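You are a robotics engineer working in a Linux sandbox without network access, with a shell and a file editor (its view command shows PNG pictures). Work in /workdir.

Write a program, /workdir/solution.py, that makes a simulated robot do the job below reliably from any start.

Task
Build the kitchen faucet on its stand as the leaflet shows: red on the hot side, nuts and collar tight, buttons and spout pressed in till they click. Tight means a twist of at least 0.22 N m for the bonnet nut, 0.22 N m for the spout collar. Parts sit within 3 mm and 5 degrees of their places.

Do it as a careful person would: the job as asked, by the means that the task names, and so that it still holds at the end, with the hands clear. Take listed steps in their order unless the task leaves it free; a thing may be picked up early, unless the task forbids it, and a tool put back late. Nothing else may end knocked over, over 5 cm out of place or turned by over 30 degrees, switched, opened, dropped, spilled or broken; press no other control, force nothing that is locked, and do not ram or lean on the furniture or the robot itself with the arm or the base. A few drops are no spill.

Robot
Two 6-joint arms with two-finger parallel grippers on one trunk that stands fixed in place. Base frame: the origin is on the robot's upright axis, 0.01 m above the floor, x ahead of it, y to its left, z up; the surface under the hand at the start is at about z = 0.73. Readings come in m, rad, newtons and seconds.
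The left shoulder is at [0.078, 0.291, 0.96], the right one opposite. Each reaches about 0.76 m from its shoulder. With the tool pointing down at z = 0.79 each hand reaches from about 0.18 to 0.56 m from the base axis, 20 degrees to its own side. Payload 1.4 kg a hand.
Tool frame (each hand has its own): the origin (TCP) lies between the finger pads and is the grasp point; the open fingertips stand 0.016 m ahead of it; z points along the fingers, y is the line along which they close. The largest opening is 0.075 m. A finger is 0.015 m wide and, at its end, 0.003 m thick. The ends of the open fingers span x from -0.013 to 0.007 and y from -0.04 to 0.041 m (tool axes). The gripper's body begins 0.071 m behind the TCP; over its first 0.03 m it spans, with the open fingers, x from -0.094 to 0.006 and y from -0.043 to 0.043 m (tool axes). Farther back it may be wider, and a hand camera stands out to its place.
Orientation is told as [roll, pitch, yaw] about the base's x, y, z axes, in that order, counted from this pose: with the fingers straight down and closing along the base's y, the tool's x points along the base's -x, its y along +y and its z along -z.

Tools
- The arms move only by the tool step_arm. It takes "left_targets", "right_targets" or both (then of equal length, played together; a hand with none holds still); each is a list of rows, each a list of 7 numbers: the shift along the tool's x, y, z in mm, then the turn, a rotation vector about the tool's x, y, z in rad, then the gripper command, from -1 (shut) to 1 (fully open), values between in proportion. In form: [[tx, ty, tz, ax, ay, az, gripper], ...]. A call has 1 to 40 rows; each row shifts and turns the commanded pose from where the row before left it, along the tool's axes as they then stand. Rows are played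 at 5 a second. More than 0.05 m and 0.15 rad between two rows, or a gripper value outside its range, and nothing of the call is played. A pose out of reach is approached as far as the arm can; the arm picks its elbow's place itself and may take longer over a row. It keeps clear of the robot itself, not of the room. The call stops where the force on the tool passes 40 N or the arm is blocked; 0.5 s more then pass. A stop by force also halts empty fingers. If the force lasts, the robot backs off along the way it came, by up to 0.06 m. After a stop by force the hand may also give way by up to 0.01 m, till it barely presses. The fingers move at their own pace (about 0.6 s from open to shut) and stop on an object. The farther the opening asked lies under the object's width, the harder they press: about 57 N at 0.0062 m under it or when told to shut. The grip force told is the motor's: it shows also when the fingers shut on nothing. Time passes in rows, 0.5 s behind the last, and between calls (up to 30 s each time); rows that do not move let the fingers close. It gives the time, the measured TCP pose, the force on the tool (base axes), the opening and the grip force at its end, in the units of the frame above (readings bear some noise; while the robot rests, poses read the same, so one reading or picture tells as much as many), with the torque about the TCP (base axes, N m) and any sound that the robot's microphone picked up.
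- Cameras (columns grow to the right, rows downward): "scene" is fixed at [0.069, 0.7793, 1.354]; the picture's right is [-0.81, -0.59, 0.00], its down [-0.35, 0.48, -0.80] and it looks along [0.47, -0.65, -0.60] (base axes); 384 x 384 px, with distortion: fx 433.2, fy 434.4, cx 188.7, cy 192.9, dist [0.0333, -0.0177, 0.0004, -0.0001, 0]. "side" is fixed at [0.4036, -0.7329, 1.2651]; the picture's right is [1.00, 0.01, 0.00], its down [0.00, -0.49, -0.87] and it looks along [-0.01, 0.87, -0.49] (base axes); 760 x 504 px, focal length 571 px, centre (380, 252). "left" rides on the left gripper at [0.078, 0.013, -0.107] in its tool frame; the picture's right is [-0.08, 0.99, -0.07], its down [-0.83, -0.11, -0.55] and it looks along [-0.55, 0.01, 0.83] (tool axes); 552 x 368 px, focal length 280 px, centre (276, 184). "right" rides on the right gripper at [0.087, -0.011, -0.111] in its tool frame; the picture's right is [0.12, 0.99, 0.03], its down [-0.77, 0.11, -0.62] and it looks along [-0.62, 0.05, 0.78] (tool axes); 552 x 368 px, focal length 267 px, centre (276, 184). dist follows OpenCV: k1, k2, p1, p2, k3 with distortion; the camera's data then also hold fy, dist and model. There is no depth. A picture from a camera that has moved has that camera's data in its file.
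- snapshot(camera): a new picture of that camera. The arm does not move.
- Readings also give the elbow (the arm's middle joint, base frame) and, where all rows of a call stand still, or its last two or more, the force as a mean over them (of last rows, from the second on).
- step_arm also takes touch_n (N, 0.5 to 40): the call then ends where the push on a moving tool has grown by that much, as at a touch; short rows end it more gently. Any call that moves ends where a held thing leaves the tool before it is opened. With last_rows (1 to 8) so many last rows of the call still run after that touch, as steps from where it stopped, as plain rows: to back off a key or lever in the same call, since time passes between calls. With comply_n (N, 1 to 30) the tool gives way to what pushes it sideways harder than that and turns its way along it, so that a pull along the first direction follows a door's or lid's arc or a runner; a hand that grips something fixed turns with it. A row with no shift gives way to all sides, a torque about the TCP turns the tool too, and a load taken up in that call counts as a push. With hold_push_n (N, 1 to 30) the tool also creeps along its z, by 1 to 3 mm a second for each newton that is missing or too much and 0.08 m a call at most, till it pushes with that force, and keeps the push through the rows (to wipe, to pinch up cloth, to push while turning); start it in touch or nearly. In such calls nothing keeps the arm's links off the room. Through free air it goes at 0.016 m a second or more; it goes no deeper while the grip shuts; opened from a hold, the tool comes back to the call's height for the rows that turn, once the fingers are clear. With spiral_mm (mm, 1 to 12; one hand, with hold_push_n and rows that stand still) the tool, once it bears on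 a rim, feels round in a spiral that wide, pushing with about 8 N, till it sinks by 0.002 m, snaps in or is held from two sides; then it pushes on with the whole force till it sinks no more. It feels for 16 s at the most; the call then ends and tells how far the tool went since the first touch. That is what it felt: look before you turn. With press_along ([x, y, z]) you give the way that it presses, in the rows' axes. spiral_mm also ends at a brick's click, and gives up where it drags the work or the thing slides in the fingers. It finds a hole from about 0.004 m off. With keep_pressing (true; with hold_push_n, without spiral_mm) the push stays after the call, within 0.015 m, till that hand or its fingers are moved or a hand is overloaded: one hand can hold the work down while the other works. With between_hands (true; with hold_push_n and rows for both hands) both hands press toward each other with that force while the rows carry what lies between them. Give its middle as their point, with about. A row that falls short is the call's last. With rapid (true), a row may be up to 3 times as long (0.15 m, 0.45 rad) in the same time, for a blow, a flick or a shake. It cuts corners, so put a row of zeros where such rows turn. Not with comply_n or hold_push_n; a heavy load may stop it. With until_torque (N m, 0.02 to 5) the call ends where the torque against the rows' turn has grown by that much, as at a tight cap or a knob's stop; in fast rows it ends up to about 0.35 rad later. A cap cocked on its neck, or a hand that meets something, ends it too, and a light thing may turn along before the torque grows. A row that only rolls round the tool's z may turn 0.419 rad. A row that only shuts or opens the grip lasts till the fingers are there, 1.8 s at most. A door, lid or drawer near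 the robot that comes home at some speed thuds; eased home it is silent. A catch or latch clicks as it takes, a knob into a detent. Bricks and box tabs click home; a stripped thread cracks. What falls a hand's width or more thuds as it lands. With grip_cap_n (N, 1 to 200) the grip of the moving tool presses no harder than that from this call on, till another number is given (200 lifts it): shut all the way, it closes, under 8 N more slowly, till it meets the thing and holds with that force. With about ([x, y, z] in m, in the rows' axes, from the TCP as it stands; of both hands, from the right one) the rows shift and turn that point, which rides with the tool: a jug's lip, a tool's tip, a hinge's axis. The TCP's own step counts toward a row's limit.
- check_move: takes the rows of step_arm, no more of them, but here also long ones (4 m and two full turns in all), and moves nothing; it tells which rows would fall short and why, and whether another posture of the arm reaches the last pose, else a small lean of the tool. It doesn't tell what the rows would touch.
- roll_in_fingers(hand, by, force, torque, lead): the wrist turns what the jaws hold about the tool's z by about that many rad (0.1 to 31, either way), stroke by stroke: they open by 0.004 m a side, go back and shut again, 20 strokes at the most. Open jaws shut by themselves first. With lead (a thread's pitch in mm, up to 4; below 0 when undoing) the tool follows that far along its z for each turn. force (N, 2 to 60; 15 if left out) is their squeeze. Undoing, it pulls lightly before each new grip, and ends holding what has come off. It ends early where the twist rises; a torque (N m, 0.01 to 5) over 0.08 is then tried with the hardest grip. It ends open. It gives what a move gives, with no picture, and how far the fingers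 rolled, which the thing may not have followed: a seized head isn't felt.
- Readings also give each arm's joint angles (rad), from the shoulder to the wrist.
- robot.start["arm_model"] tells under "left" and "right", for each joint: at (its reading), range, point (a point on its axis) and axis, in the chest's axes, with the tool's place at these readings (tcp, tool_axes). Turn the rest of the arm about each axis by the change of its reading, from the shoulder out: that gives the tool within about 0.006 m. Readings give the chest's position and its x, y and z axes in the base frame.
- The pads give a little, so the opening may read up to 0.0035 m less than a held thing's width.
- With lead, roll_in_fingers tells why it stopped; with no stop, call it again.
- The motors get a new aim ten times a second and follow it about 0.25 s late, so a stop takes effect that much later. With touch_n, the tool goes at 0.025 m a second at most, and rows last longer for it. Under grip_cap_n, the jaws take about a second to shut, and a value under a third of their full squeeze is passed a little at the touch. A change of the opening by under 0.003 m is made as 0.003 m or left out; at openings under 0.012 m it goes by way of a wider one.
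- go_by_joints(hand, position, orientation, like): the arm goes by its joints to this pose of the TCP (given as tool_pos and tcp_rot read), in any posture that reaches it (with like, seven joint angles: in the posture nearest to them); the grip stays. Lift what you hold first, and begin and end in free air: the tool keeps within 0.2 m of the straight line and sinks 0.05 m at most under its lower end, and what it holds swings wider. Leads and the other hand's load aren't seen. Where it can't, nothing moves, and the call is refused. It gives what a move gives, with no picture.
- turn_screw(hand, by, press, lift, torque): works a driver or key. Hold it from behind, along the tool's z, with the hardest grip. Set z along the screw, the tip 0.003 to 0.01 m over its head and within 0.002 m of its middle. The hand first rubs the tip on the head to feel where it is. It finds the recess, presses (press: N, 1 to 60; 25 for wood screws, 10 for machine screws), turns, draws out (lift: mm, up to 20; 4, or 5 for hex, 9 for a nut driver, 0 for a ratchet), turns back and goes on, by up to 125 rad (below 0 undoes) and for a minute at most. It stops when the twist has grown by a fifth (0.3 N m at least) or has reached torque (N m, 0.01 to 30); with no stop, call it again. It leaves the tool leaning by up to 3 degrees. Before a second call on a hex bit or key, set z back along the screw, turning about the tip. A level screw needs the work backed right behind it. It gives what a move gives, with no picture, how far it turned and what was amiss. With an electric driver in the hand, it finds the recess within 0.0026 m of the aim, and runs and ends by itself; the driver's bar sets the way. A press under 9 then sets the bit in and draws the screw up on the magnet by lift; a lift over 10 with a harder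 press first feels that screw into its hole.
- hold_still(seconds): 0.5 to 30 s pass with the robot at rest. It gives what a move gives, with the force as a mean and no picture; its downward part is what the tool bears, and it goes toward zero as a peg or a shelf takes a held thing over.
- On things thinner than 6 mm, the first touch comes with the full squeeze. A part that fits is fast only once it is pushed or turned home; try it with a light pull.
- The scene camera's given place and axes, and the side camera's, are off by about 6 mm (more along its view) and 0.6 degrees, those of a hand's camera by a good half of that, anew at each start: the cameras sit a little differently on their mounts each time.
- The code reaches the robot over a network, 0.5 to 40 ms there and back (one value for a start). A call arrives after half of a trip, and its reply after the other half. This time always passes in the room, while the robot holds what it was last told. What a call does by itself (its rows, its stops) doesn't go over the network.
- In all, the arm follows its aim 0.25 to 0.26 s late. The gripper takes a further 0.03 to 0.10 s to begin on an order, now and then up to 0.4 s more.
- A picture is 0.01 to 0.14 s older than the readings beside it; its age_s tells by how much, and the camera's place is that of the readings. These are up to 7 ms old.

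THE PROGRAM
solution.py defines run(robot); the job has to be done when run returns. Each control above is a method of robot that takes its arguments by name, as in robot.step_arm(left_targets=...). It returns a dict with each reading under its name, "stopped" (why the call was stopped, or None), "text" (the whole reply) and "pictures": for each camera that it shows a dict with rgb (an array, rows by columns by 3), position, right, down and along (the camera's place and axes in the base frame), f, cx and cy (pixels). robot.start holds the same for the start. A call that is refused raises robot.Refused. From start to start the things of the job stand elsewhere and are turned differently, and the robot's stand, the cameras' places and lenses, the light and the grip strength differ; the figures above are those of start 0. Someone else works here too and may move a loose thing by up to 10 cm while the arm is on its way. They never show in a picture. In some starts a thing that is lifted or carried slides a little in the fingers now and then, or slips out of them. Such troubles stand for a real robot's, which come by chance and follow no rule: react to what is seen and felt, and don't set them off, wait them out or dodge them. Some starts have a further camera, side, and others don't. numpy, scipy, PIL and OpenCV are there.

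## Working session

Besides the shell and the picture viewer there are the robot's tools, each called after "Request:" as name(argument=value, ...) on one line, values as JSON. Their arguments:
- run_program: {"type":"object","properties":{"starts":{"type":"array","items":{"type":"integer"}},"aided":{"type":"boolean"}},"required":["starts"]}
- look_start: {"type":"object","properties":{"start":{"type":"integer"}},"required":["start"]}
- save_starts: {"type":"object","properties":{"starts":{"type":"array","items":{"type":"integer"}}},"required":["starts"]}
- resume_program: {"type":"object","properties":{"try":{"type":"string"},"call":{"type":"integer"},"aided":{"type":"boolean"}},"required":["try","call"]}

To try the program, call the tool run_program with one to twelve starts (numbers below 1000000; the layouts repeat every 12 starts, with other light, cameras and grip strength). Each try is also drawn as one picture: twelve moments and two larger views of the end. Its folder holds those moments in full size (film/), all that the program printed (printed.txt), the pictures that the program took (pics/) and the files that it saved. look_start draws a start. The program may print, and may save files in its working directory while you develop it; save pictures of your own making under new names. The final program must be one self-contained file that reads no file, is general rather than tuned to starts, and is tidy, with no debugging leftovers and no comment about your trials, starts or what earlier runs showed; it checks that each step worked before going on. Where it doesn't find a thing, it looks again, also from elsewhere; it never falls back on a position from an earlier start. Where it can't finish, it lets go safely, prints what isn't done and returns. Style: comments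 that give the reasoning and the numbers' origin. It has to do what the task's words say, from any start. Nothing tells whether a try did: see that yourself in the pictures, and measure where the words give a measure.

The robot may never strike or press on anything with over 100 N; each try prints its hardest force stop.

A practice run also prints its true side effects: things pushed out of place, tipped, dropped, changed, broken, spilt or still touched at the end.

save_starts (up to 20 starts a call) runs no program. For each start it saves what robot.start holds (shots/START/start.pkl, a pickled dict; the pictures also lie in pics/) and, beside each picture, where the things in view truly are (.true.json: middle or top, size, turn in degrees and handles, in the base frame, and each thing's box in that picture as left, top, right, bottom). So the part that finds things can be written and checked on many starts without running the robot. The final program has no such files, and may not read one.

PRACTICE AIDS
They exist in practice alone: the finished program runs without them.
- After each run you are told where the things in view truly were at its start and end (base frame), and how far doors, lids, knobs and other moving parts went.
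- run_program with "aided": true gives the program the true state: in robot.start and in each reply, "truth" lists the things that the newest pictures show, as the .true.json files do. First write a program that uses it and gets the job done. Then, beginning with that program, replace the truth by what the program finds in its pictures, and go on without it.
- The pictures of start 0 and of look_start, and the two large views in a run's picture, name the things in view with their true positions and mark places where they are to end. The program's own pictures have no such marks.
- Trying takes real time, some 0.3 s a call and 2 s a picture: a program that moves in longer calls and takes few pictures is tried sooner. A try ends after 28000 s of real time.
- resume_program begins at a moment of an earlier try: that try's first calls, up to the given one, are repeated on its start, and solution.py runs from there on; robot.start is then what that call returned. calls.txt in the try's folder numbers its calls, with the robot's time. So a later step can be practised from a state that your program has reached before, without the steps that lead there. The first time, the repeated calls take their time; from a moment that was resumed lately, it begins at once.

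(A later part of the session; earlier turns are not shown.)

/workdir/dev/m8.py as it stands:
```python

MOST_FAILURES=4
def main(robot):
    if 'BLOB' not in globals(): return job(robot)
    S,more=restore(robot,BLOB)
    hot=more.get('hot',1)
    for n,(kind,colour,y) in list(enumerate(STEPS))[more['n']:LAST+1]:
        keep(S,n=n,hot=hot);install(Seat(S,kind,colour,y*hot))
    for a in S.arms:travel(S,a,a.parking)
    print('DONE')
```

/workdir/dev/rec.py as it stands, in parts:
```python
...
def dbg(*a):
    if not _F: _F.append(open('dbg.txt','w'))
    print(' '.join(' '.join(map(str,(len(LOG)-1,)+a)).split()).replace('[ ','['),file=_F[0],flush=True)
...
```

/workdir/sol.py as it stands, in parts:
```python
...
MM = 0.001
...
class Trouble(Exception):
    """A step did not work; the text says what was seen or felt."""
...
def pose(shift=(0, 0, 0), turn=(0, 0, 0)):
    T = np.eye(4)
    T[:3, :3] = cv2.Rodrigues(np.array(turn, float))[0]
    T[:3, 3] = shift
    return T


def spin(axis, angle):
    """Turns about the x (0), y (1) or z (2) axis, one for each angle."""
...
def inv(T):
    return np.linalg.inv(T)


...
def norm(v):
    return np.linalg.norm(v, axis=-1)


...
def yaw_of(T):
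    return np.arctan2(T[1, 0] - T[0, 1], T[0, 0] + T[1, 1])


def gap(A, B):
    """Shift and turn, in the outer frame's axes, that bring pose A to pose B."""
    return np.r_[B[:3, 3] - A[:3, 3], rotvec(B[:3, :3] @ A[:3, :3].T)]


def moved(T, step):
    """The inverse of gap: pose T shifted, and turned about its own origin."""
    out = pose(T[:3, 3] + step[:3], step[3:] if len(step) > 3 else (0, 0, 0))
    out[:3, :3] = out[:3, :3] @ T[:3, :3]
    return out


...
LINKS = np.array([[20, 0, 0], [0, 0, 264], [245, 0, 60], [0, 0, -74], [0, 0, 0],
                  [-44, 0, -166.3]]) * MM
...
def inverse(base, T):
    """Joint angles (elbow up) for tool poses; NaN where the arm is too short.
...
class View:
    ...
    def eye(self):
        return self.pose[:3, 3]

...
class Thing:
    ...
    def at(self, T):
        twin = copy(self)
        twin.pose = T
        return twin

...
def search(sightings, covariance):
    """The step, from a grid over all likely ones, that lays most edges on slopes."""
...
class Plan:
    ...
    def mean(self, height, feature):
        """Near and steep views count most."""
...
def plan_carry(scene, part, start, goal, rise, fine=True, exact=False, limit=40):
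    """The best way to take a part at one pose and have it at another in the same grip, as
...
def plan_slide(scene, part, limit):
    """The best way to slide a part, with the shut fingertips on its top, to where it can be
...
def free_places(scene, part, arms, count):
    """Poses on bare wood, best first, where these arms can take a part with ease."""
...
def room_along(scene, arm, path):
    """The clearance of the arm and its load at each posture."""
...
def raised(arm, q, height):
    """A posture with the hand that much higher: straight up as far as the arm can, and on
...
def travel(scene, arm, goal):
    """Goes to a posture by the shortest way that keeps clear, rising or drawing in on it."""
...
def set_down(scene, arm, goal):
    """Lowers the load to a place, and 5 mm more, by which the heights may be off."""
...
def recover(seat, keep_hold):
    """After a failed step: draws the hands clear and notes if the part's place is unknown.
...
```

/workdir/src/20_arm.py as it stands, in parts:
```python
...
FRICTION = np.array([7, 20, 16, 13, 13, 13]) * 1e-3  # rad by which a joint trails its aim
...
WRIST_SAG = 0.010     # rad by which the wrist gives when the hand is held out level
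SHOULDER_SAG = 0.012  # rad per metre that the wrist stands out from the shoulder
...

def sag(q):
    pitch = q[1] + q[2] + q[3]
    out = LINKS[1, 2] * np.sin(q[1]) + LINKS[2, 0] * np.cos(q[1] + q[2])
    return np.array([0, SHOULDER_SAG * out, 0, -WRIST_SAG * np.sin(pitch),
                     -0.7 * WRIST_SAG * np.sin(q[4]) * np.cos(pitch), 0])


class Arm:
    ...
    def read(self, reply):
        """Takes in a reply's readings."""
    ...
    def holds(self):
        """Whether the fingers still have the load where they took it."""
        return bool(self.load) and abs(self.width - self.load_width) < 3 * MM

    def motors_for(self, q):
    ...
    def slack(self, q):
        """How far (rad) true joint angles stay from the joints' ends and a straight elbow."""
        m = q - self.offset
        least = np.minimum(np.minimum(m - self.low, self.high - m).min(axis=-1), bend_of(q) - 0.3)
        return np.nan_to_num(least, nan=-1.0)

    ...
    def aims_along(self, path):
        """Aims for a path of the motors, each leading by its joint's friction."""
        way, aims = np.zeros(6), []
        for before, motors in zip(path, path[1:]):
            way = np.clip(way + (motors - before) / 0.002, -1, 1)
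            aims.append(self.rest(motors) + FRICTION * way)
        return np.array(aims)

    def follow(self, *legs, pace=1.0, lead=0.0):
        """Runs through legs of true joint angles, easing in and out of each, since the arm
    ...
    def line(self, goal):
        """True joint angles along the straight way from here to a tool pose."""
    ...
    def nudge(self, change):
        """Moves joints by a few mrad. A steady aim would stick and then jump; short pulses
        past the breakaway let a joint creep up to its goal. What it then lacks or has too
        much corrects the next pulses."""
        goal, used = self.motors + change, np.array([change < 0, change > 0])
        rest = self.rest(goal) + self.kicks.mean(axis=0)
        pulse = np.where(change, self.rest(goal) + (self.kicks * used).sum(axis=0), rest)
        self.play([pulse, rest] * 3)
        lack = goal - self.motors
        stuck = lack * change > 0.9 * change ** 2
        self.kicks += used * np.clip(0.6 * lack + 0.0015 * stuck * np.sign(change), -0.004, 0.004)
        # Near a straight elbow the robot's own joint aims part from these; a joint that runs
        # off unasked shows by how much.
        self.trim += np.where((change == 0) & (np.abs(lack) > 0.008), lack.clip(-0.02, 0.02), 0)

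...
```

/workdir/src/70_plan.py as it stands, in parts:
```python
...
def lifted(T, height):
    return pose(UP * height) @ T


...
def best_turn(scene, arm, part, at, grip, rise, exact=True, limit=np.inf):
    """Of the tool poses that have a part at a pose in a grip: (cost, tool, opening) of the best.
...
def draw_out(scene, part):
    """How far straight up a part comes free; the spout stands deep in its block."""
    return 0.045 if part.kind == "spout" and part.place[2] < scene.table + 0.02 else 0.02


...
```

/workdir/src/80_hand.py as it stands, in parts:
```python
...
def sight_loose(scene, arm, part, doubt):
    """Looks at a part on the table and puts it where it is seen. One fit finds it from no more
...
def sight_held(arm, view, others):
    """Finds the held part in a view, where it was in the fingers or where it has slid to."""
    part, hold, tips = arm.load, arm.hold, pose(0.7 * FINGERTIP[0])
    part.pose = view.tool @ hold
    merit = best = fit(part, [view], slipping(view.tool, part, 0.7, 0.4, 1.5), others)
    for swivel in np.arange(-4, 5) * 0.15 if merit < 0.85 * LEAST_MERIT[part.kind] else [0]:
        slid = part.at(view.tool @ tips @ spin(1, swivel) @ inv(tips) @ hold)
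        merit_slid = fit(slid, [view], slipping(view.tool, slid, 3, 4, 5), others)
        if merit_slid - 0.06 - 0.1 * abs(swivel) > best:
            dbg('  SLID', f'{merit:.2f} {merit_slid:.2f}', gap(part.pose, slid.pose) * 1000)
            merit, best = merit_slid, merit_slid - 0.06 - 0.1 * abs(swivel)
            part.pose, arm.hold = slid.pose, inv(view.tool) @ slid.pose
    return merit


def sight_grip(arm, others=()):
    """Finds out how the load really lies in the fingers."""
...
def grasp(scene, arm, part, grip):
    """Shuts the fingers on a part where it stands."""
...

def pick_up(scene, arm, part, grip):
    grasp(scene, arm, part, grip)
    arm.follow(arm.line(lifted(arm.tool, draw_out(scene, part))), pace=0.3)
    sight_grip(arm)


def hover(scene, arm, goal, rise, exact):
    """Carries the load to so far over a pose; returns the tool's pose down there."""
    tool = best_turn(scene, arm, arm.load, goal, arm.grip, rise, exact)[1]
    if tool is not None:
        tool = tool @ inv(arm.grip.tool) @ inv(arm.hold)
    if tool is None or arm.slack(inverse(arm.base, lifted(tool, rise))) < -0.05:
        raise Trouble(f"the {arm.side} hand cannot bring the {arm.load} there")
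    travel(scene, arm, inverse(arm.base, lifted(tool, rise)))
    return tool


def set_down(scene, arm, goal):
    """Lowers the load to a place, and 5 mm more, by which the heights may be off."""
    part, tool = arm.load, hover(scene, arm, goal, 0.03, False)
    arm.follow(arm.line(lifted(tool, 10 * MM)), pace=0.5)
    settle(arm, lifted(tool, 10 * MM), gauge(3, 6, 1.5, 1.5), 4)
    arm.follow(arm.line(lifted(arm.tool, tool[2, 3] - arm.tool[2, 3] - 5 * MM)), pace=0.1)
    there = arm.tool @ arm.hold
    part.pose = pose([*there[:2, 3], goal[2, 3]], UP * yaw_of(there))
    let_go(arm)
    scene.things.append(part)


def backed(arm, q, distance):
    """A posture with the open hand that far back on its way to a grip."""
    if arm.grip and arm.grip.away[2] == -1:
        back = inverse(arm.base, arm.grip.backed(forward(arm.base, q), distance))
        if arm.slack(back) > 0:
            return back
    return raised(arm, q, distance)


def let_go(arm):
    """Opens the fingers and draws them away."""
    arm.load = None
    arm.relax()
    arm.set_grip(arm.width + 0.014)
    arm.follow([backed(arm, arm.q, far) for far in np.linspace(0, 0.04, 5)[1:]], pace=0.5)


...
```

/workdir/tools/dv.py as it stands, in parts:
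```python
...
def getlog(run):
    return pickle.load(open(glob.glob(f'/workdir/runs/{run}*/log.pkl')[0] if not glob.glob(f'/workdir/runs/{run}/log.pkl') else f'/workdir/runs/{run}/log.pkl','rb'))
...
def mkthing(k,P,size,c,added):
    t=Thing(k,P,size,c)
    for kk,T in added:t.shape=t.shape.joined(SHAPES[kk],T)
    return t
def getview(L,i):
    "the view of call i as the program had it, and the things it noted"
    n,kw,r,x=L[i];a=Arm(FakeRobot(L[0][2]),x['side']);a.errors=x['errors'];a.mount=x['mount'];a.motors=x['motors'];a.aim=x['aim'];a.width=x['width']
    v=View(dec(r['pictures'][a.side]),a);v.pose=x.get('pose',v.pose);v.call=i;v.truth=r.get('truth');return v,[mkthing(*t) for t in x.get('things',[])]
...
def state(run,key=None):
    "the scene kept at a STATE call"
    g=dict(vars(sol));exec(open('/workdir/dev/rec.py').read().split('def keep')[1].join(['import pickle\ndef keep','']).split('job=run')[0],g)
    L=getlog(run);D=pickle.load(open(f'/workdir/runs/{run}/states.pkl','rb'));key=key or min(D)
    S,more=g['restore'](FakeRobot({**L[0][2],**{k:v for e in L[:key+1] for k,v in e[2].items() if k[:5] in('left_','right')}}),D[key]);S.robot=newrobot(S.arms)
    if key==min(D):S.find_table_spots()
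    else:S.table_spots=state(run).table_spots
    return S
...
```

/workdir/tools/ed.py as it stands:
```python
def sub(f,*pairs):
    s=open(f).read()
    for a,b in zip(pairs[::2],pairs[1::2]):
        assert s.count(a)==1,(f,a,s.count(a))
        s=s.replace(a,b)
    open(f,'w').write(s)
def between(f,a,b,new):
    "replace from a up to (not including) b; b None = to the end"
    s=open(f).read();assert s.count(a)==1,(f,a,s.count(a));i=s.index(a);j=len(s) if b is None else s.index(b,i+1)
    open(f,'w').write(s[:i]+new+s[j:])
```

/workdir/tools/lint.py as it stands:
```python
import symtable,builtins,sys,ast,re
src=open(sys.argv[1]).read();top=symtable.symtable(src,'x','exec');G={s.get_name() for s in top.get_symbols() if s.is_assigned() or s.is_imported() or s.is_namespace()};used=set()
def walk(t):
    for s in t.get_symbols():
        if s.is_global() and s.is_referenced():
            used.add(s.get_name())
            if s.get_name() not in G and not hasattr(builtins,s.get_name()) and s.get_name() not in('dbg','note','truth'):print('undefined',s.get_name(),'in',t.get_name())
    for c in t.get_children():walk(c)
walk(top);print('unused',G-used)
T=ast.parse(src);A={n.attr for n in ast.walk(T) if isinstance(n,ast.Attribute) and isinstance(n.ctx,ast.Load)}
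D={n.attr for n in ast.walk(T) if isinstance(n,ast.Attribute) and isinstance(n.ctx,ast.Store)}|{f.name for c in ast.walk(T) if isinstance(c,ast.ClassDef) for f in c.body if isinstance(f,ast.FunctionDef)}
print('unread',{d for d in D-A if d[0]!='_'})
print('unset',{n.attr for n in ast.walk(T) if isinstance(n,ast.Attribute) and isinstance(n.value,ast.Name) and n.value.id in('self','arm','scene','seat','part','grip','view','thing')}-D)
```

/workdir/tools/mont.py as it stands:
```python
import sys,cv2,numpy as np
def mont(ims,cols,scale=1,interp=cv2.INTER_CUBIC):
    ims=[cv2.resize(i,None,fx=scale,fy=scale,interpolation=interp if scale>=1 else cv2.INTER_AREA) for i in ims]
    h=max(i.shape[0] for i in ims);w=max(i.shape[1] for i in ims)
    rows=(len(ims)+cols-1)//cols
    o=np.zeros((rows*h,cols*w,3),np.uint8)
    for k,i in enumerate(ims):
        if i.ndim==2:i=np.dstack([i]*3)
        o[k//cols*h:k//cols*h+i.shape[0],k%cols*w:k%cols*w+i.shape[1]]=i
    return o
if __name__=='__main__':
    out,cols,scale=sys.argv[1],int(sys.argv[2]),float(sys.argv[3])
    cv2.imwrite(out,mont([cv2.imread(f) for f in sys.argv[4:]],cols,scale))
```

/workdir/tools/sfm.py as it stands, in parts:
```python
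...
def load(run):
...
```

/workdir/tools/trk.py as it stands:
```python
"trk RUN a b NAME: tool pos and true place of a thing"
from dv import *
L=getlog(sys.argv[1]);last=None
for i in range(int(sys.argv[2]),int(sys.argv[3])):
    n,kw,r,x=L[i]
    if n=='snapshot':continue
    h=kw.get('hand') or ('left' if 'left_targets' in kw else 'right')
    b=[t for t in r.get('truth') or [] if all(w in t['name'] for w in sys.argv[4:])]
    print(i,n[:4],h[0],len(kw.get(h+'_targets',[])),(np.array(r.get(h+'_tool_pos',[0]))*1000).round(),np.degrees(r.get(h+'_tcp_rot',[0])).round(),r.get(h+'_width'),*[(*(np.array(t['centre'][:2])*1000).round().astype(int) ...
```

```bash
cd /workdir && PYTHONPATH=tools python3 - <<'E'
from ed import *
sub('src/20_arm.py','''def sag(q):
    pitch = q[1] + q[2] + q[3]
    out = LINKS[1, 2] * np.sin(q[1]) + LINKS[2, 0] * np.cos(q[1] + q[2])
    return np.array([0, SHOULDER_SAG * out, 0, -WRIST_SAG * np.sin(pitch),
                     -0.7 * WRIST_SAG * np.sin(q[4]) * np.cos(pitch), 0])
''','''def stretch_of(q):
    """How far the wrist stands out from the shoulder."""
    return LINKS[1, 2] * np.sin(q[1]) + LINKS[2, 0] * np.cos(q[1] + q[2])


def sag(q):
    pitch = q[1] + q[2] + q[3]
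    return np.array([0, SHOULDER_SAG * stretch_of(q), 0, -WRIST_SAG * np.sin(pitch),
                     -0.7 * WRIST_SAG * np.sin(q[4]) * np.cos(pitch), 0])


def heft(q):
    """The further lead (rad) that the shoulder needs to lift and to lower a stretched arm."""
    return np.outer([-0.085, 0.02], np.eye(6)[1]) * max(stretch_of(q) - 0.21, 0)
''','''        """Whether the fingers still have the load where they took it."""
        return bool(self.load) and abs(self.width - self.load_width) < 3 * MM
''','''        """Whether the fingers still have the load as they took it. Once a small part has tipped
        between them, their tips stand out under it."""
        return bool(self.load) and abs(self.width - self.load_width) < 3 * MM and (
            self.load.kind == "spout" or (self.grip.tool @ self.hold)[2, 2] > np.cos(0.25))
''','''            aims.append(self.rest(motors) + FRICTION * way)
''','''            lead = FRICTION * way + (heft(motors) * np.maximum([-way, way], 0)).sum(axis=0)
            aims.append(self.rest(motors) + lead)
''','''        rest = self.rest(goal) + self.kicks.mean(axis=0)
        pulse = np.where(change, self.rest(goal) + (self.kicks * used).sum(axis=0), rest)
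''','''        kicks = self.kicks + heft(goal)
        rest = self.rest(goal) + kicks.mean(axis=0)
        pulse = np.where(change, self.rest(goal) + (kicks * used).sum(axis=0), rest)
''')
sub('src/80_hand.py','np.arange(-4, 5) * 0.15','np.arange(-6, 7) * 0.15')
between('src/80_hand.py','def pick_up','def set_down','''def pick_up(scene, arm, part, grip):
    """Lifts a part. The hand strays by some millimetres as it rises, so it edges away from
    what stands near, unless the part has to come out of a holder."""
    grasp(scene, arm, part, grip)
    start, aside = arm.tool, 0.012 * (part.kind not in ("cartridge", "plate", "spout"))
    goals = np.array([pose([x, y, draw_out(scene, part)]) @ start
                      for x, y in product((0, -aside, aside), repeat=2)])
    q = inverse(arm.base, goals)
    rooms = [min(room_along(scene, arm, each[None])[0], 0.015) if arm.slack(each) > 0 else -1
             for each in q]
    goal = goals[np.argmax(rooms)]
    for _ in range(3):
        if goal[2, 3] - arm.tool[2, 3] > 0.012:
            arm.follow(arm.line(goal), pace=0.3)
    dbg('  lift', gap(start, goal)[:3] * 1000, gap(start, arm.tool)[:3] * 1000)
    if goal[2, 3] - arm.tool[2, 3] > 0.03:
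        arm.follow(arm.line(start), pace=0.3)
        scene.things.append(part)
        let_go(arm)
        scene.failed_tools.append(start)
        raise Trouble(f"the {part} jams in its holder")
    sight_grip(arm)


def hover(scene, arm, goal, rise, exact):
    """Carries the load to so far over a pose; returns the tool's pose down there."""
    as_held = copy(arm.grip)
    as_held.tool = inv(arm.hold)
    for grip in (arm.grip, as_held):
        tool = best_turn(scene, arm, arm.load, goal, grip, rise, exact)[1]
        if tool is not None:
            tool = tool @ inv(grip.tool) @ as_held.tool
            if arm.slack(inverse(arm.base, lifted(tool, rise))) > -0.05:
                travel(scene, arm, inverse(arm.base, lifted(tool, rise)))
                return tool
    raise Trouble(f"the {arm.side} hand cannot bring the {arm.load} there")


''')
sub('src/70_plan.py','return 0.045 if part.kind','return 0.05 if part.kind')
E
tools/build.sh dev/m8.py; cat > /tmp/a.py <<'E'
from dv import *
import re,os,time
sol.note=lambda*a:0
class A:
    def __init__(s,v):s.v=v
    def look(s):return s.v
class Sc:
    def lose(s,p):pass
for run,calls in (('033_start43',(115,543)),('036_start42',(122,651,688,703,730,778)),('038_start62',(749,772,795,819)),('038_start71',(836,842,856,879)),('038_start63',(774,780))):
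    L=getlog(run);D=open(f'/workdir/runs/{run}/dbg.txt').read()
    keys=[int(k) for k in re.findall(r'\n(\d+) STATE',D)]
    for i in calls:
        m=re.search(rf'\n{i} loose .* (\d\.\d\d) \[(.*)\]',D);g=np.array(m[2].split(),float)/1000
        v,T=getview(L,i);p=T[0].at(moved(T[0].pose,-g));S=Sc()
        d=pickle.loads(pickle.load(open(f'/workdir/runs/{run}/states.pkl','rb'))[max(k for k in keys if k<=i)])
        S.things=[t for t in map(lambda t:mkthing(*t),d['things']) if t.kind!=p.kind]
        t0=time.time();sol.dbg=lambda*a:print(run,i,m[1],g[:3]*1000,'->',*a[1:3],a[3][:3],round(time.time()-t0,2))
        with suppress(Trouble):sight_loose(S,A(v),p,2 if i in(842,856,780) else 4)
E
./py /tmp/a.py
```

```text
033_start43 115 0.41 [ 6.9 -3.4 -2.6] -> red cartridge 0.41 [ 6.4 -3.  -1.7] 0.29
033_start43 543 0.37 [-4.1 -9.6  1.1] -> bell 0.52 [-7.5 -6.7  3.7] 0.2
036_start42 122 0.53 [ 3.9  4.2 -2.4] -> red cartridge 0.53 [ 3.7  4.  -2. ] 0.23
036_start42 651 0.63 [-4.3 -7.5  3.5] -> bell 0.62 [-4.3 -7.5  3.5] 0.18
036_start42 688 0.09 [3.6 0.9 1.1] -> lever 0.09 [3.9 3.4 1.1] 0.74
036_start42 703 0.35 [7.4 5.1 4.2] -> lever 0.61 [9.8 2.4 4.3] 0.23
036_start42 730 0.38 [-6.  -6.4  1.2] -> lever 0.56 [-6.4 -7.7  2.6] 0.23
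036_start42 778 0.58 [ 6.4 -0.8 -1.6] -> lever 0.60 [ 6.6 -0.5 -1.8] 0.23
038_start62 749 0.26 [ 2.9  2.1 -1.3] -> lever 0.42 [3.2 1.9 3.1] 0.2
038_start62 772 0.32 [-4.9  2.4 -0. ] -> lever 0.40 [1.6 4.3 2. ] 0.19
038_start62 795 0.32 [ 1.8  1.9 -2.5] -> lever 0.38 [3.  1.8 3.7] 0.83
038_start62 819 0.24 [-4.5  4.8 -0.7] -> lever 0.42 [4.9 2.1 7.5] 0.22
038_start71 836 0.39 [3.4 1.8 0.9] -> spout 0.46 [ 4.1 -0.   6. ] 0.25
038_start71 842 0.50 [3.6 2.3 1.8] -> spout 0.50 [3.6 2.3 1.8] 0.01
038_start71 856 0.51 [-0.6 -0.1 -1.2] -> spout 0.51 [-0.6 -0.1 -1.2] 0.01
038_start71 879 0.45 [ 7.5 -0.2 -1.3] -> spout 0.51 [8.2 0.  3.5] 0.23
038_start63 774 0.72 [1.1 0.  0.4] -> blue button 0.73 [ 1.  -0.   0.6] 0.06
038_start63 780 0.73 [ 0.3 -0.6  0.2] -> blue button 0.71 [ 0.3 -0.6  0.2] 0.01
```

```bash
cd /workdir && PYTHONPATH=tools python3 - <<'E'
from ed import *
between('src/90_job.py','def recover','def install','''def recover(seat, keep_hold):
    """After a failed step: draws the hands clear and notes if the part's place is unknown.
    A part that is not to be kept in the hand is set down; the spout stands best in the collar."""
    scene, part = seat.scene, seat.part
    for arm in scene.arms:
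        stays = arm.load and part.kind == "spout" and norm(gap(part.pose, seat.pose)[:3]) < 0.015
        if arm.load and arm.width > 2 * MM and (keep_hold or not stays):
            arm.follow([raised(arm, arm.q, seat.rise * t) for t in (0.25, 0.5, 0.75, 1)], pace=0.4)
            for place in [] if keep_hold and arm.holds else free_places(scene, part, [arm], 3):
                with suppress(Trouble):
                    return set_down(scene, arm, place)
            return
        if not arm.parked:
            let_go(arm)
    if part and part not in scene.things:
        scene.lose(part)


''')
E
tools/build.sh dev/m8.py; python3 tools/lint.py sol.py | head -5; cat tools/t.sh
```

```text
undefined traceback in install
undefined keep in run
unused {'run'}
unread set()
unset set()
cd /workdir; for r in "$@"; do echo "== $r"; grep "TROUBLE\|STATE\|RELAY\|FREE\|MAKE\|SLID\|SEARCH\|real s\|Traceback\|>>\|TURN" runs/$r/dbg.txt | grep -v "heard: snap'\]\|torque grew\|twist" | sed "s/Traceback.*\(File.*File.*\)/TB \1/; s/[~^]//g; s/STATE {'n': \([0-9]*\).*/#\1/; s/step_arm //" | cut -c1-${W:-170} | awk '/#[0-9]+$/{printf "%s ",$0;next}{print}'; done
```

Request:
run_program(starts=[72,74,75,80,82], aided=true)

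```text
start 72: the program ran to its end; ended at 1696 s after 864 calls; force stops 0; side effects: none; picture: runs/040_start72/film.png
truly, at the start (base frame, m): deck plate middle [0.591, 0.14, 0.748], turned -79.0 degrees; hot cartridge middle [0.318, 0.411, 0.761], turned 73.0 degrees; trim bell middle [0.548, -0.078, 0.747], turned -118.0 degrees; faucet lever middle [0.342, 0.079, 0.738], turned 149.0 degrees; cold cartridge middle [0.525, 0.473, 0.761], turned -48.0 degrees; trim bell middle [0.397, -0.263, 0.747], turned 13.0 degrees; faucet lever middle [0.37, -0.053, 0.738], turned 108.0 degrees; bonnet nut middle [0.229, 0.372, 0.739], turned -168.0 degrees; hot button middle [0.532, 0.294, 0.736], turned -15.0 degrees; bonnet nut middle [0.386, 0.131, 0.739], turned -21.0 degrees; cold button middle [0.486, 0.432, 0.736], turned -110.0 degrees; spout collar middle [0.408, 0.36, 0.743], turned -81.0 degrees; gooseneck spout middle [0.637, -0.205, 0.821], turned -173.0 degrees
truly, at the end (base frame, m): deck plate middle [0.477, 0.141, 0.778], turned -83.0 degrees; hot cartridge middle [0.463, 0.242, 0.808], turned 96.0 degrees; trim bell middle [0.462, 0.243, 0.8], turned -56.0 degrees; faucet lever middle [0.46, 0.268, 0.825], turned 96.0 degrees; cold cartridge middle [0.489, 0.042, 0.808], turned -83.0 degrees; trim bell middle [0.488, 0.041, 0.8], turned 42.0 degrees; faucet lever middle [0.492, 0.017, 0.826], turned -83.0 degrees; bonnet nut middle [0.463, 0.243, 0.798], turned 35.0 degrees; hot button middle [0.463, 0.242, 0.84], turned -98.0 degrees; bonnet nut middle [0.489, 0.042, 0.798], turned -94.0 degrees; cold button middle [0.489, 0.042, 0.84], turned -116.0 degrees; spout collar middle [0.476, 0.142, 0.797], turned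 -146.0 degrees; gooseneck spout middle [0.423, 0.135, 0.873], turned -83.0 degrees
The faucet is built.

start 74: the program ran to its end; ended at 1715 s after 938 calls; force stops 0; side effects: none; picture: runs/040_start74/film.png
truly, at the start (base frame, m): deck plate middle [0.565, 0.183, 0.757], turned -97.0 degrees; hot cartridge middle [0.387, 0.553, 0.768], turned 133.0 degrees; trim bell middle [0.497, -0.162, 0.755], turned -3.0 degrees; faucet lever middle [0.333, 0.168, 0.747], turned -34.0 degrees; cold cartridge middle [0.475, 0.51, 0.768], turned -83.0 degrees; trim bell middle [0.464, -0.018, 0.755], turned -14.0 degrees; faucet lever middle [0.723, -0.144, 0.747], turned -44.0 degrees; bonnet nut middle [0.227, 0.193, 0.748], turned 27.0 degrees; hot button middle [0.5, 0.36, 0.745], turned 147.0 degrees; bonnet nut middle [0.405, 0.403, 0.748], turned -30.0 degrees; cold button middle [0.581, 0.462, 0.745], turned -129.0 degrees; spout collar middle [0.304, 0.454, 0.752], turned 69.0 degrees; gooseneck spout middle [0.594, -0.168, 0.826], turned -175.0 degrees
truly, at the end (base frame, m): deck plate middle [0.446, 0.187, 0.785], turned 95.0 degrees; hot cartridge middle [0.438, 0.284, 0.814], turned 94.0 degrees; trim bell middle [0.455, 0.093, 0.806], turned 32.0 degrees; faucet lever middle [0.436, 0.308, 0.83], turned 94.0 degrees; cold cartridge middle [0.455, 0.093, 0.814], turned -86.0 degrees; trim bell middle [0.438, 0.284, 0.806], turned 60.0 degrees; faucet lever middle [0.457, 0.07, 0.83], turned -86.0 degrees; bonnet nut middle [0.455, 0.093, 0.804], turned -107.0 degrees; hot button middle [0.438, 0.284, 0.843], turned 47.0 degrees; bonnet nut middle [0.438, 0.284, 0.804], turned -134.0 degrees; cold button middle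 [0.455, 0.093, 0.843], turned -124.0 degrees; spout collar middle [0.447, 0.189, 0.803], turned -61.0 degrees; gooseneck spout middle [0.396, 0.184, 0.874], turned -85.0 degrees
The faucet is built.

start 75: the program ran to its end; ended at 1592 s after 893 calls; force stops 0; side effects: none; picture: runs/040_start75/film.png
truly, at the start (base frame, m): deck plate middle [0.531, 0.289, 0.752], turned -90.0 degrees; hot cartridge middle [0.607, 0.372, 0.765], turned 170.0 degrees; trim bell middle [0.672, 0.035, 0.751], turned 127.0 degrees; faucet lever middle [0.314, 0.079, 0.742], turned -91.0 degrees; cold cartridge middle [0.43, 0.639, 0.765], turned 96.0 degrees; trim bell middle [0.441, -0.047, 0.751], turned 40.0 degrees; faucet lever middle [0.415, 0.04, 0.742], turned 138.0 degrees; bonnet nut middle [0.342, 0.565, 0.743], turned 118.0 degrees; hot button middle [0.369, 0.496, 0.74], turned -111.0 degrees; bonnet nut middle [0.286, 0.497, 0.743], turned 91.0 degrees; cold button middle [0.461, 0.381, 0.74], turned 54.0 degrees; spout collar middle [0.513, 0.659, 0.747], turned -130.0 degrees; gooseneck spout middle [0.581, -0.045, 0.826], turned -170.0 degrees
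truly, at the end (base frame, m): deck plate middle [0.404, 0.293, 0.782], turned -80.0 degrees; hot cartridge middle [0.386, 0.394, 0.813], turned 100.0 degrees; trim bell middle [0.387, 0.395, 0.805], turned -175.0 degrees; faucet lever middle [0.382, 0.419, 0.83], turned 100.0 degrees; cold cartridge middle [0.422, 0.195, 0.813], turned -81.0 degrees; trim bell middle [0.421, 0.194, 0.805], turned -125.0 degrees; faucet lever middle [0.426, 0.169, 0.83], turned -81.0 degrees; bonnet nut middle [0.386, 0.394, 0.802], turned 82.0 degrees; hot button middle [0.386, 0.394, 0.844], turned -173.0 degrees; bonnet nut middle [0.422, 0.194, 0.802], turned -20.0 degrees; cold button middle [0.422, 0.195, 0.844], turned 124.0 degrees; spout collar middle [0.404, 0.294, 0.801], turned 175.0 degrees; gooseneck spout middle [0.351, 0.285, 0.877], turned -80.0 degrees
The faucet is built.

start 80: the program ran to its end; ended at 1124 s after 595 calls; force stops 1, the hardest at 40 N; side effects: none; picture: runs/040_start80/film.png
truly, at the start (base frame, m): deck plate middle [0.418, 0.55, 0.762], turned -60.0 degrees; hot cartridge middle [0.098, 0.682, 0.774], turned -141.0 degrees; trim bell middle [0.497, 0.3, 0.76], turned 97.0 degrees; faucet lever middle [0.556, 0.408, 0.752], turned 160.0 degrees; cold cartridge middle [0.155, 0.626, 0.774], turned -124.0 degrees; trim bell middle [0.757, 0.3, 0.76], turned 14.0 degrees; faucet lever middle [0.305, 0.164, 0.752], turned 13.0 degrees; bonnet nut middle [0.311, 0.699, 0.753], turned -118.0 degrees; hot button middle [0.188, 0.464, 0.75], turned 114.0 degrees; cold button middle [0.229, 0.833, 0.75], turned 116.0 degrees; spout collar middle [0.024, 0.731, 0.757], turned -98.0 degrees; gooseneck spout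 middle [0.651, 0.297, 0.832], turned -136.0 degrees
truly, at the end (base frame, m): deck plate middle [0.312, 0.477, 0.79], turned 134.0 degrees; hot cartridge middle [0.243, 0.548, 0.82], turned 133.0 degrees; trim bell middle [0.244, 0.548, 0.812], turned 123.0 degrees; faucet lever middle [0.556, 0.408, 0.752], turned 160.0 degrees; cold cartridge middle [0.38, 0.409, 0.82], turned 135.0 degrees; trim bell middle [0.757, 0.3, 0.76], turned 14.0 degrees; faucet lever middle [0.305, 0.164, 0.752], turned 13.0 degrees; bonnet nut middle [0.381, 0.409, 0.81], turned -21.0 degrees; hot button middle [0.188, 0.464, 0.75], turned 114.0 degrees; cold button middle [0.229, 0.833, 0.75], turned 116.0 degrees; spout collar middle [0.312, 0.478, 0.809], turned -43.0 degrees; gooseneck spout middle [0.651, 0.296, 0.832], turned -136.0 degrees
Stopped, since there is no clear way for the left arm. Not fitted: bell, lever, lever, red button, blue button, spout.

start 82: the program ran to its end; ended at 1967 s after 1069 calls; force stops 0; side effects: none; picture: runs/040_start82/film.png
truly, at the start (base frame, m): deck plate middle [0.626, 0.062, 0.75], turned -87.0 degrees; hot cartridge middle [0.388, 0.062, 0.761], turned 49.0 degrees; trim bell middle [0.466, -0.175, 0.748], turned -134.0 degrees; faucet lever middle [0.337, -0.09, 0.74], turned 119.0 degrees; cold cartridge middle [0.613, 0.445, 0.761], turned 157.0 degrees; trim bell middle [0.568, -0.417, 0.748], turned 80.0 degrees; faucet lever middle [0.322, -0.231, 0.74], turned -171.0 degrees; bonnet nut middle [0.521, 0.344, 0.741], turned -127.0 degrees; bonnet nut middle [0.714, 0.395, 0.741], turned -109.0 degrees; cold button middle [0.364, 0.206, 0.737], turned 79.0 degrees; spout collar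 middle [0.508, 0.492, 0.744], turned -73.0 degrees; gooseneck spout middle [0.518, -0.299, 0.819], turned 167.0 degrees
truly, at the end (base frame, m): deck plate middle [0.488, 0.085, 0.778], turned -103.0 degrees; hot cartridge middle [0.511, 0.179, 0.807], turned 76.0 degrees; trim bell middle [0.511, 0.179, 0.799], turned -119.0 degrees; faucet lever middle [0.517, 0.203, 0.823], turned 76.0 degrees; cold cartridge middle [0.467, -0.01, 0.807], turned 79.0 degrees; trim bell middle [0.467, -0.01, 0.799], turned 125.0 degrees; faucet lever middle [0.464, -0.034, 0.823], turned -98.0 degrees; bonnet nut middle [0.467, -0.01, 0.797], turned 82.0 degrees; hot button middle [0.511, 0.179, 0.837], turned 55.0 degrees; bonnet nut middle [0.511, 0.179, 0.797], turned 105.0 degrees; cold button middle [0.467, -0.01, 0.837], turned 6.0 degrees; spout collar middle [0.489, 0.085, 0.796], turned 122.0 degrees; gooseneck spout middle [0.439, 0.096, 0.868], turned -103.0 degrees
The faucet is built.
```

```bash
cd /workdir; W=150 tools/t.sh 039_start72 039_start74 039_start75 039_start80 039_start82
```

```text
== 039_start72
== 039_start74
== 039_start75
== 039_start80
== 039_start82grep: runs/039_start72/dbg.txt: No such file or directory
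grep: runs/039_start74/dbg.txt: No such file or directory
grep: runs/039_start75/dbg.txt: No such file or directory
grep: runs/039_start80/dbg.txt: No such file or directory
grep: runs/039_start82/dbg.txt: No such file or directory
```

```bash
cd /workdir && ls runs | tail -8; W=150 tools/t.sh 040_start72 040_start74 040_start75 040_start80 040_start82
```

```text
038_start63
038_start67
038_start71
040_start72
040_start74
040_start75
040_start80
040_start82
== 040_start72
65 SEARCH [('nut', None)] [580. 240.]
74 SEARCH [('nut', None)] [620. 60.]
87 SEARCH [('nut', None)] [560. 400.]
98 SEARCH [('nut', None)] [220. 320.]
108 #0 166 #1 203 #2 240 #3 342 #4 444 #5 536 #6 536 RELAY [300. 184.] right 25 0.0 0.4
589 #7 629 #8 661 #9 661 RELAY [300. 56.] left 15 0.0 0.9
710 #10 710 FREE 1.3 left 27 [5.2 19.3 0. ] 0.97
720 SLIDE [5.2 19.3 0. ] [5.4 19. 0. ]
748 #11 773 #12 864 real s 1848
== 040_start74
65 #0 111 #1 147 #2 185 #3 281 #4 483 #5 578 #6 612 #7 654 #8 684 #9 684 MAKE WAY 4.9 right 65 45.0
698 RELAY [396. -72.] right 50 1.6 0.5
757 #10 783 #11 820 #12 938 real s 1954
== 040_start75
65 #0 105 #1 151 #2 185 #3 217 SLID 0.66 0.74 [0.3 0. 0. 8.2 -21.7 53.3]
277 #4 374 #5 468 #6 468 RELAY [348. 584.] left 55 1.0 0.3
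532 #7 577 #8 637 #9 671 #10 701 #11 730 #12 893 real s 1864
== 040_start80
65 #0 107 #1 115 >> ['stopped in row 1 (left hand): the force on the tool passed its limit at 40 N (the readings are from after the stop); the commanded pose is no
115 TROUBLE stopped in row 1 (left hand): the force on the tool passed its limit at 40 N (the readings are from after the stop); the commanded pose is
118 SEARCH [('cartridge', 'red')] [97.3 690. ]
174 #2 257 SLID 0.46 0.52 [0.6 0.1 0.8 3.2 -32.4 -0.9]
269 #3 357 #4 391 SLID 0.57 0.71 [-0.4 0. 1.5 12.3 -39.1 18.2]
452 #5 542 #6 575 #7 575 FREE 11.0 left 65 [-7.3 18.6 0. ] 0.64
576 TROUBLE there is no clear way for the left arm
579 FREE 11.0 left 65 [-7.3 18.6 0. ] 0.64
580 TROUBLE there is no clear way for the left arm
583 FREE 11.0 left 65 [-7.3 18.6 0. ] 0.64
584 TROUBLE there is no clear way for the left arm
587 FREE 11.0 left 65 [-7.3 18.6 0. ] 0.64
588 TROUBLE there is no clear way for the left arm
595 real s 1236
== 040_start82
65 #0 65 RELAY [497.3 128.9] left 30 6.5 9.1
126 #1 160 #2 211 #3 211 RELAY [444. 408.] left 45 5.0 1.0
328 #4 439 >> ["left hand out of reach, approached as far as the arm can: row 1 (row 1: the arm can't take that pose from this posture; short by 0.0 m and 0.
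454 #5 555 #6 555 RELAY [412. 344.] left 40 0.3 0.6
605 #7 646 #8 720 #9 758 TROUBLE the lever is not where it was
800 TROUBLE the lever is not where it was
844 SLID 0.26 0.39 [1.8 -3.7 3.7 -345.7 -236.8 -87.5]
844 SLID 0.39 0.38 [-1.4 1.7 0.6 123.6 87.3 24.4]
844 SLID 0.38 0.41 [1.8 -1.8 -4.5 204.6 149.5 119.8]
844 SLID 0.41 0.41 [-0. 0.1 0.2 3.6 -2. 2.8]
846 SLID 0.21 0.38 [3.5 -2.7 -4.8 -14. -10.3 -191.8]
910 #10 910 FREE 7.8 left 12 [46.6 65.1 0. ] 0.78
923 SLIDE [46.6 65.1 0. ] [47.7 65.3 0. ]
949 #11 981 #12 1069 real s 2166
```

```bash
cd /workdir && awk '$1>=107 && $1<=150' runs/040_start80/dbg.txt | cut -c1-150 | grep -v " feel" | head -24; ./py tools/trk.py 040_start80 108 118 hot cartridge; echo; awk '$1>=720 && $1<=912' runs/040_start82/dbg.txt | cut -c1-130 | grep -v " feel\|travel\| look" | head -70
```

```text
107 SIDE 0.67 [0.5 -1. 0.1 -40.4 -31.6 3140.6] ('T', 312, 477, 41, 134.0, 0)
107 HOME [0.1 -1.2 0. 7.2 2.1 -3141.5]
107 STATE {'n': 1, 'hot': 1}
107 None
107 PART red cartridge 2.3 ('left', 0)
108 travel left ((0, 0), (0, 9), (9, 8)) 0 [30. 22.5]
110 loose red cartridge 0.48 [-0.2 3.9 -3.6 9.4 -0.2 11.6]
114 loose red cartridge 0.49 [0.1 1.8 0.5 -1.5 -4.4 -12.6]
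114 pick miss [-1. 2. -0.1 -1. -7.2 -9.1]
115 >> step_arm ['stopped in row 1 (left hand): the force on the tool passed its limit at 40 N (the readings are from after the stop); the commanded p
115 TROUBLE stopped in row 1 (left hand): the force on the tool passed its limit at 40 N (the readings are from after the stop); the commanded pose is
118 SEARCH [('cartridge', 'red')] [97.3 690. ]
119 travel left ((0, 1), (1, 8), (8, 8)) 0 [12.5 30. ]
123 travel left ((0, 0), (0, 8), (8, 8)) 0 [30. 30.]
126 travel left ((0, 0), (0, 8), (8, 8)) 0 [30. 30.]
128 found red cartridge 1.30 [96.5 685.2 749.2]
128 PART red cartridge 2.4 ('left', -5)
129 travel left ((0, 0), (0, 8), (8, 8)) 0 [30. 22.3]
131 loose red cartridge 0.43 [1.2 1.3 -2. 6.6 -2.2 11.2]
136 loose red cartridge 0.42 [0.1 1.7 1. 4. -1.6 16.4]
136 pick miss [0.3 1.9 1.4 2.3 2.3 16.3]
137 width 0.0129 0.013850146983993566
138 lift [0. 0. 20.] [-0.4 -0.6 19.1]
139 held 0.46 [-0. -0.1 -1.3 -19.1 2.2 236.8]
108 go_b l 0 [225. 541. 874.] [ -6. -28.  35.] 0.0039 (98, 682, 744, -141.0, 0)
109 step l 26 [ 90. 690. 839.] [ -0.  -2. 112.] 0.0339 (98, 682, 744, -141.0, 0)
111 step l 7 [ 88. 694. 817.] [ -1.  -2. 113.] 0.0339 (98, 682, 744, -141.0, 0)
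112 step l 7 [ 88. 696. 796.] [ -1.  -3. 113.] 0.0339 (98, 682, 744, -141.0, 0)
113 step l 6 [ 89. 696. 793.] [ -1.  -3. 113.] 0.0339 (98, 682, 744, -141.0, 0)
115 step l 1 [ 89. 696. 797.] [ -1.  -3. 113.] 0.0129 (98, 682, 747, -145.0, 1)
116 step l 1 [ 89. 696. 797.] [ -1.  -3. 113.] 0.0129 (98, 682, 747, -145.0, 1)
117 step l 1 [ 88. 696. 797.] [ -1.  -3. 113.] 0.0269 (98, 682, 744, -145.0, 0)

720 SIDE 0.55 [0.1 -0.1 1.7 -86.9 -15.3 3.6] ('T', 517, 203, 79, 76.0, 4)
720 HOME [0.4 0.3 0. -1.2 0. 49.1]
720 STATE {'n': 9, 'hot': 1}
720 None
720 PART lever 0.6 ('right', 15)
725 loose lever 0.67 [3.8 1.9 -0.9 -1.4 -3.8 -0.2]
730 loose lever 0.60 [1. -0.3 -0.3 6.8 1.8 2.8]
730 pick miss [1. -0.5 0.2 3.2 -1.8 5. ]
731 width 0.0347 0.035987084012971744
732 lift [0. 0. 20.] [-2. -0.4 17.1]
733 held 0.67 [-0.5 -0. 0.5 -1.1 -15.5 -1.5]
741 DIP 21.299999999999997 -7.3 1.5 ('T', 460, -33, 95, -103.0, 1)
743 DIP 13.299999999999997 -3.8 1.5 ('T', 461, -33, 91, -103.0, 1)
748 PRESS 8 1.4 ('T', 461, -33, 84, -103.0, 0)
755 SIDE 0.55 [-0.3 0.3 -7.6 44.7 70.4 -3053.8] ('T', 461, -33, 79, -105.0, 4)
755 PART lever 5.2 ('right', 15)
758 loose lever 0.30 [5.7 4.3 -1.5 -45.5 30.2 -78.3]
758 TROUBLE the lever is not where it was
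769 SIDE 0.55 [-0.1 -0.2 1.2 56.9 -47.6 -41.3] ('T', 461, -33, 79, -105.0, 4)
769 PART lever 0.3 ('right', 15)
774 loose lever 0.56 [0.7 1. 2.3 -40.3 38.7 -15.7]
778 loose lever 0.55 [1.4 0.8 -1.1 -3.4 3.9 -14.3]
778 pick miss [0.9 2.3 -1.6 -6. -4.5 -12. ]
783 loose lever 0.55 [-0.4 0.9 0.1 -1.3 -1.2 3.1]
783 pick miss [-1.2 0.6 -0.9 -13.6 4.5 1.8]
784 width 0.0345 0.035987084012971744
787 SWING -0.4 ('T', 462, -33, 82, -103.0, 2)
790 PRESS 8 1.8 ('T', 462, -33, 82, -103.0, 2)
797 SIDE 0.56 [-0.3 0.3 -7.4 49. 66.6 -3056.6] ('T', 461, -33, 79, -104.0, 4)
797 PART lever 8.1 ('right', 15)
800 loose lever 0.30 [2.5 2.4 4.4 -42.7 33. -81.2]
800 TROUBLE the lever is not where it was
811 SIDE 0.56 [0.3 -0.4 0.9 54. -51.7 -31.1] ('T', 461, -33, 79, -104.0, 4)
811 PART lever 0.3 ('right', 15)
816 loose lever 0.56 [0.6 2.5 2. -40.3 44.8 -16.4]
821 loose lever 0.52 [0.3 -0.3 1.1 -6.2 5.8 -7.1]
821 pick miss [-1.1 -1.2 0.1 -11.3 8.4 -4.6]
822 width 0.0345 0.035987084012971744
825 SWING -0.7 ('T', 462, -33, 83, -103.0, 2)
828 PRESS 8 2.0 ('T', 462, -33, 82, -103.0, 1)
835 SIDE 0.57 [-0.2 0.3 -7.9 28.7 63.7 -3060.4] ('T', 461, -33, 80, -104.0, 3)
835 PART lever 8.7 ('right', 0)
838 loose lever 0.43 [2.6 -0.2 8.8 -40.5 16.8 -61.8]
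842 loose lever 0.39 [0.1 1.9 0.6 5.4 -1.5 43.1]
842 pick miss [-0.5 1.8 -0.1 -1.6 -0.4 44.8]
843 width 0.0347 0.035987084012971744
844 SLID 0.26 0.39 [1.8 -3.7 3.7 -345.7 -236.8 -87.5]
844 SLID 0.39 0.38 [-1.4 1.7 0.6 123.6 87.3 24.4]
844 SLID 0.38 0.41 [1.8 -1.8 -4.5 204.6 149.5 119.8]
844 SLID 0.41 0.41 [-0. 0.1 0.2 3.6 -2. 2.8]
846 SLID 0.21 0.38 [3.5 -2.7 -4.8 -14. -10.3 -191.8]
846 SWING -169.3 ('T', 466, -34, 84, -93.0, 0)
849 PRESS 8 0.7 ('T', 466, -34, 84, -93.0, 0)
857 SIDE 0.56 [-0.6 -0.2 1.2 -12.4 -13.6 143.6] ('T', 465, -34, 84, -94.0, 0)
857 PART lever 0.3 ('right', 15)
862 loose lever 0.66 [2.3 1.7 1.3 10.4 12. 8.4]
870 loose lever 0.65 [-0. 0.1 -0.2 -0.1 -3.1 -1.6]
870 pick miss [-0.5 -0.1 -2.2 6. 2.7 -3.2]
872 loose lever 0.55 [0.1 -0.1 0.5 -1.6 7.5 9.4]
872 pick miss [0.1 -0.2 0.7 6.3 6.1 10.2]
873 width 0.0347 0.035987084012971744
876 SWING 0.2 ('T', 462, -33, 84, -103.0, 1)
879 PRESS 8 1.7 ('T', 462, -33, 84, -103.0, 1)
886 SIDE 0.56 [-0.4 0.1 -7.2 52.8 76.3 -3046.2] ('T', 463, -34, 79, -100.0, 4)
886 PART lever 8.1 ('right', 0)
889 loose lever 0.41 [4. -1. 7.8 -46.7 33.1 -68.5]
897 loose lever 0.36 [0.1 1.1 -0.1 3.1 0.2 40.1]
897 pick miss [-0.1 0.7 -0.6 -2.9 0.1 40.3]
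898 width 0.0345 0.035987084012971744
902 PRESS 8 1.1 ('T', 466, -34, 84, -93.0, 0)
```

```bash
cd /workdir && awk '$1>=281 && $1<=483' runs/040_start74/dbg.txt | cut -c1-100 | grep -v " feel\|travel\| look\|TWIST\|loose" | head -60
```

```text
281 SIDE 0.74 [-0.1 -0.1 0.5 14.5 -12.3 -233.1] ('T', 438, 284, 55, -134.0, 0)
281 HOME [0.2 -0.2 0. 1.2 -0.9 -233. ]
281 STATE {'n': 4, 'hot': 1}
281 None
281 PART nut 6.6 ('left', -10)
288 pick miss [1.6 -1.2 -0.4 -4.1 -5.7 3.2]
289 width 0.035 0.0358493325481064
290 lift [12. 0. 20.] [11.4 -0.7 19.1]
291 held 0.78 [-0.1 0. 0.1 2.5 3.6 -0.2]
305 DIP 29.0 -5.9 1.5 ('T', 455, 93, 74, -27.0, 1)
307 DIP 14.5 3.4 1.5 ('T', 454, 93, 69, -27.0, 2)
311 FELT 14.5 -2.7 3.5 ('T', 456, 92, 65, -27.0, 1)
313 DIP 14.5 -5.7 3.5 ('T', 455, 93, 63, -27.0, 2)
316 PRESS 8 5.3 ('T', 455, 93, 60, -26.0, 0)
320 fitted h 5 ('T', 455, 93, 60, -26.0, 0)
327 fitted h 5 ('T', 455, 93, 60, -91.0, 0)
336 fitted h 5 ('T', 455, 93, 59, -157.0, 0)
344 fitted h 5 ('T', 455, 93, 59, 136.0, 0)
355 fitted h 5 ('T', 455, 93, 59, 70.0, 0)
363 fitted h 5 ('T', 455, 93, 59, 7.0, 0)
370 fitted h 5 ('T', 455, 93, 58, -57.0, 0)
377 fitted h 5 ('T', 455, 93, 58, -122.0, 0)
387 fitted h 5 ('T', 455, 93, 58, 172.0, 0)
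395 fitted h 5 ('T', 455, 93, 57, 105.0, 0)
402 fitted h 5 ('T', 455, 93, 57, 39.0, 0)
412 fitted h 5 ('T', 455, 93, 57, -25.0, 0)
421 fitted h 4 ('T', 455, 93, 57, -89.0, 0)
429 fitted h 4 ('T', 455, 93, 56, -153.0, 0)
437 fitted h 4 ('T', 455, 93, 56, 142.0, 0)
445 fitted h 3 ('T', 455, 93, 56, 74.0, 0)
455 fitted h 4 ('T', 455, 93, 56, 9.0, 0)
464 fitted h 4 ('T', 455, 93, 55, -55.0, 0)
468 >> step_arm ['stopped in row 9 (left hand): the torque grew by the amount asked; the commanded p
473 fitted h 4 ('T', 455, 93, 55, -107.0, 0)
483 SIDE 0.74 [0.6 1.5 1.4 -42.4 -12.7 -2084.8] ('T', 455, 93, 55, -107.0, 0)
483 HOME [0.9 0.6 0.1 -1.6 0.5 -2085.2]
483 STATE {'n': 5, 'hot': 1}
483 None
483 PART collar 0.5 ('left', 10)
```

```bash
cd /workdir && grep -h "FREE\|MAKE\|RELAY" runs/03[3-6]_start{44,56}/dbg.txt; cat > /tmp/a.py <<'E'
from dv import *
import time
S=state('040_start80',575)
p=[t for t in S.things if t.kind=='bell'][0];sp=[t for t in S.things if t.kind=='spout'][0]
print(p.place*1000,sp.place*1000,np.degrees(yaw_of(sp.pose)),S.table,[ (t.points.min(0)*1000,t.points.max(0)*1000) for t in S.tall_things])
st=sp.pose
for turn in (0,45,-45,70,-70,25,-25,100,-100):
    sp.pose=st@spin(2,np.radians(turn));t0=time.time()
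    c,a,g=plan_carry(S,p,p.pose,None,0,False,limit=60)
    c2,a2,tool,sh=plan_slide(S,p,36)
    sp.pose=st
    c3=plan_carry(S,sp,st,st@spin(2,np.radians(turn)),0,False,True,80)
    print(turn,round(c,1),g and np.degrees(g.tilt),'slide',round(c2,1),a2 and (tool[:3,2]*100,tool[:3,0]*100,sh*1000),'turn',round(c3[0],1),round(time.time()-t0))
S.things=[t for t in S.things if t.kind not in('spout',)]
c,a,g=plan_carry(S,p,p.pose,None,0,False,limit=60);print('no spout',c,g and np.degrees(g.tilt))
E
./py /tmp/a.py
```

```text
845 MAKE WAY 10.7 left 45 45.0
560 FREE 6.6 left 60 [-29.6 74.3 0. ] 0.42
579 RELAY [460. 264.] left 50 1.4 0.3
714 FREE 2.5 left 27 [-38.4 39.4 0. ] 2.02
734 FREE 2.5 left 27 [-38.4 39.4 0. ] 1.99
[755.1 296.7 748.7] [692.9 258.2 748.7] -46.44580715298811 0.7486833843189955 [(array([430.2, 529.9, 748.7]), array([620.1, 734.5, 886.4]))]
0 inf None slide 11.0 (array([ 84. , -33.6, -42.6]), array([-42.4, -89.6, -12.9]), array([-7.3, 18.6,  0. ])) turn 12.1 5
45 inf None slide 3.6 (array([ 84. , -33.6, -42.6]), array([-54.2, -50.1, -67.4]), array([-20.2,  51.2,   0. ])) turn 25.3 6
-45 inf None slide inf None turn 11.7 3
70 inf None slide 3.6 (array([ 84. , -33.6, -42.6]), array([-54.2, -50.1, -67.4]), array([-20.2,  51.2,   0. ])) turn 25.4 7
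-70 inf None slide 5.5 (array([ 65.6, -65.6, -37.4]), array([ 61.5,  75.1, -24. ]), array([-55.6,  57.5,   0. ])) turn 11.8 5
25 inf None slide 4.9 (array([ 80.7, -48.4, -33.9]), array([-58.3, -55.6, -59.2]), array([-38.2,  39.5,   0. ])) turn 25.3 6
-25 inf None slide inf None turn 11.8 3
100 inf None slide 3.6 (array([ 84. , -33.6, -42.6]), array([-28.3, -94.1,  18.5]), array([-20.2,  51.2,   0. ])) turn 78.3 6
-100 inf None slide 4.2 (array([ 84. , -33.6, -42.6]), array([-54.2, -50.1, -67.4]), array([-55.6,  57.5,   0. ])) turn 14.4 7
no spout 2.982150002039224 55.0
```

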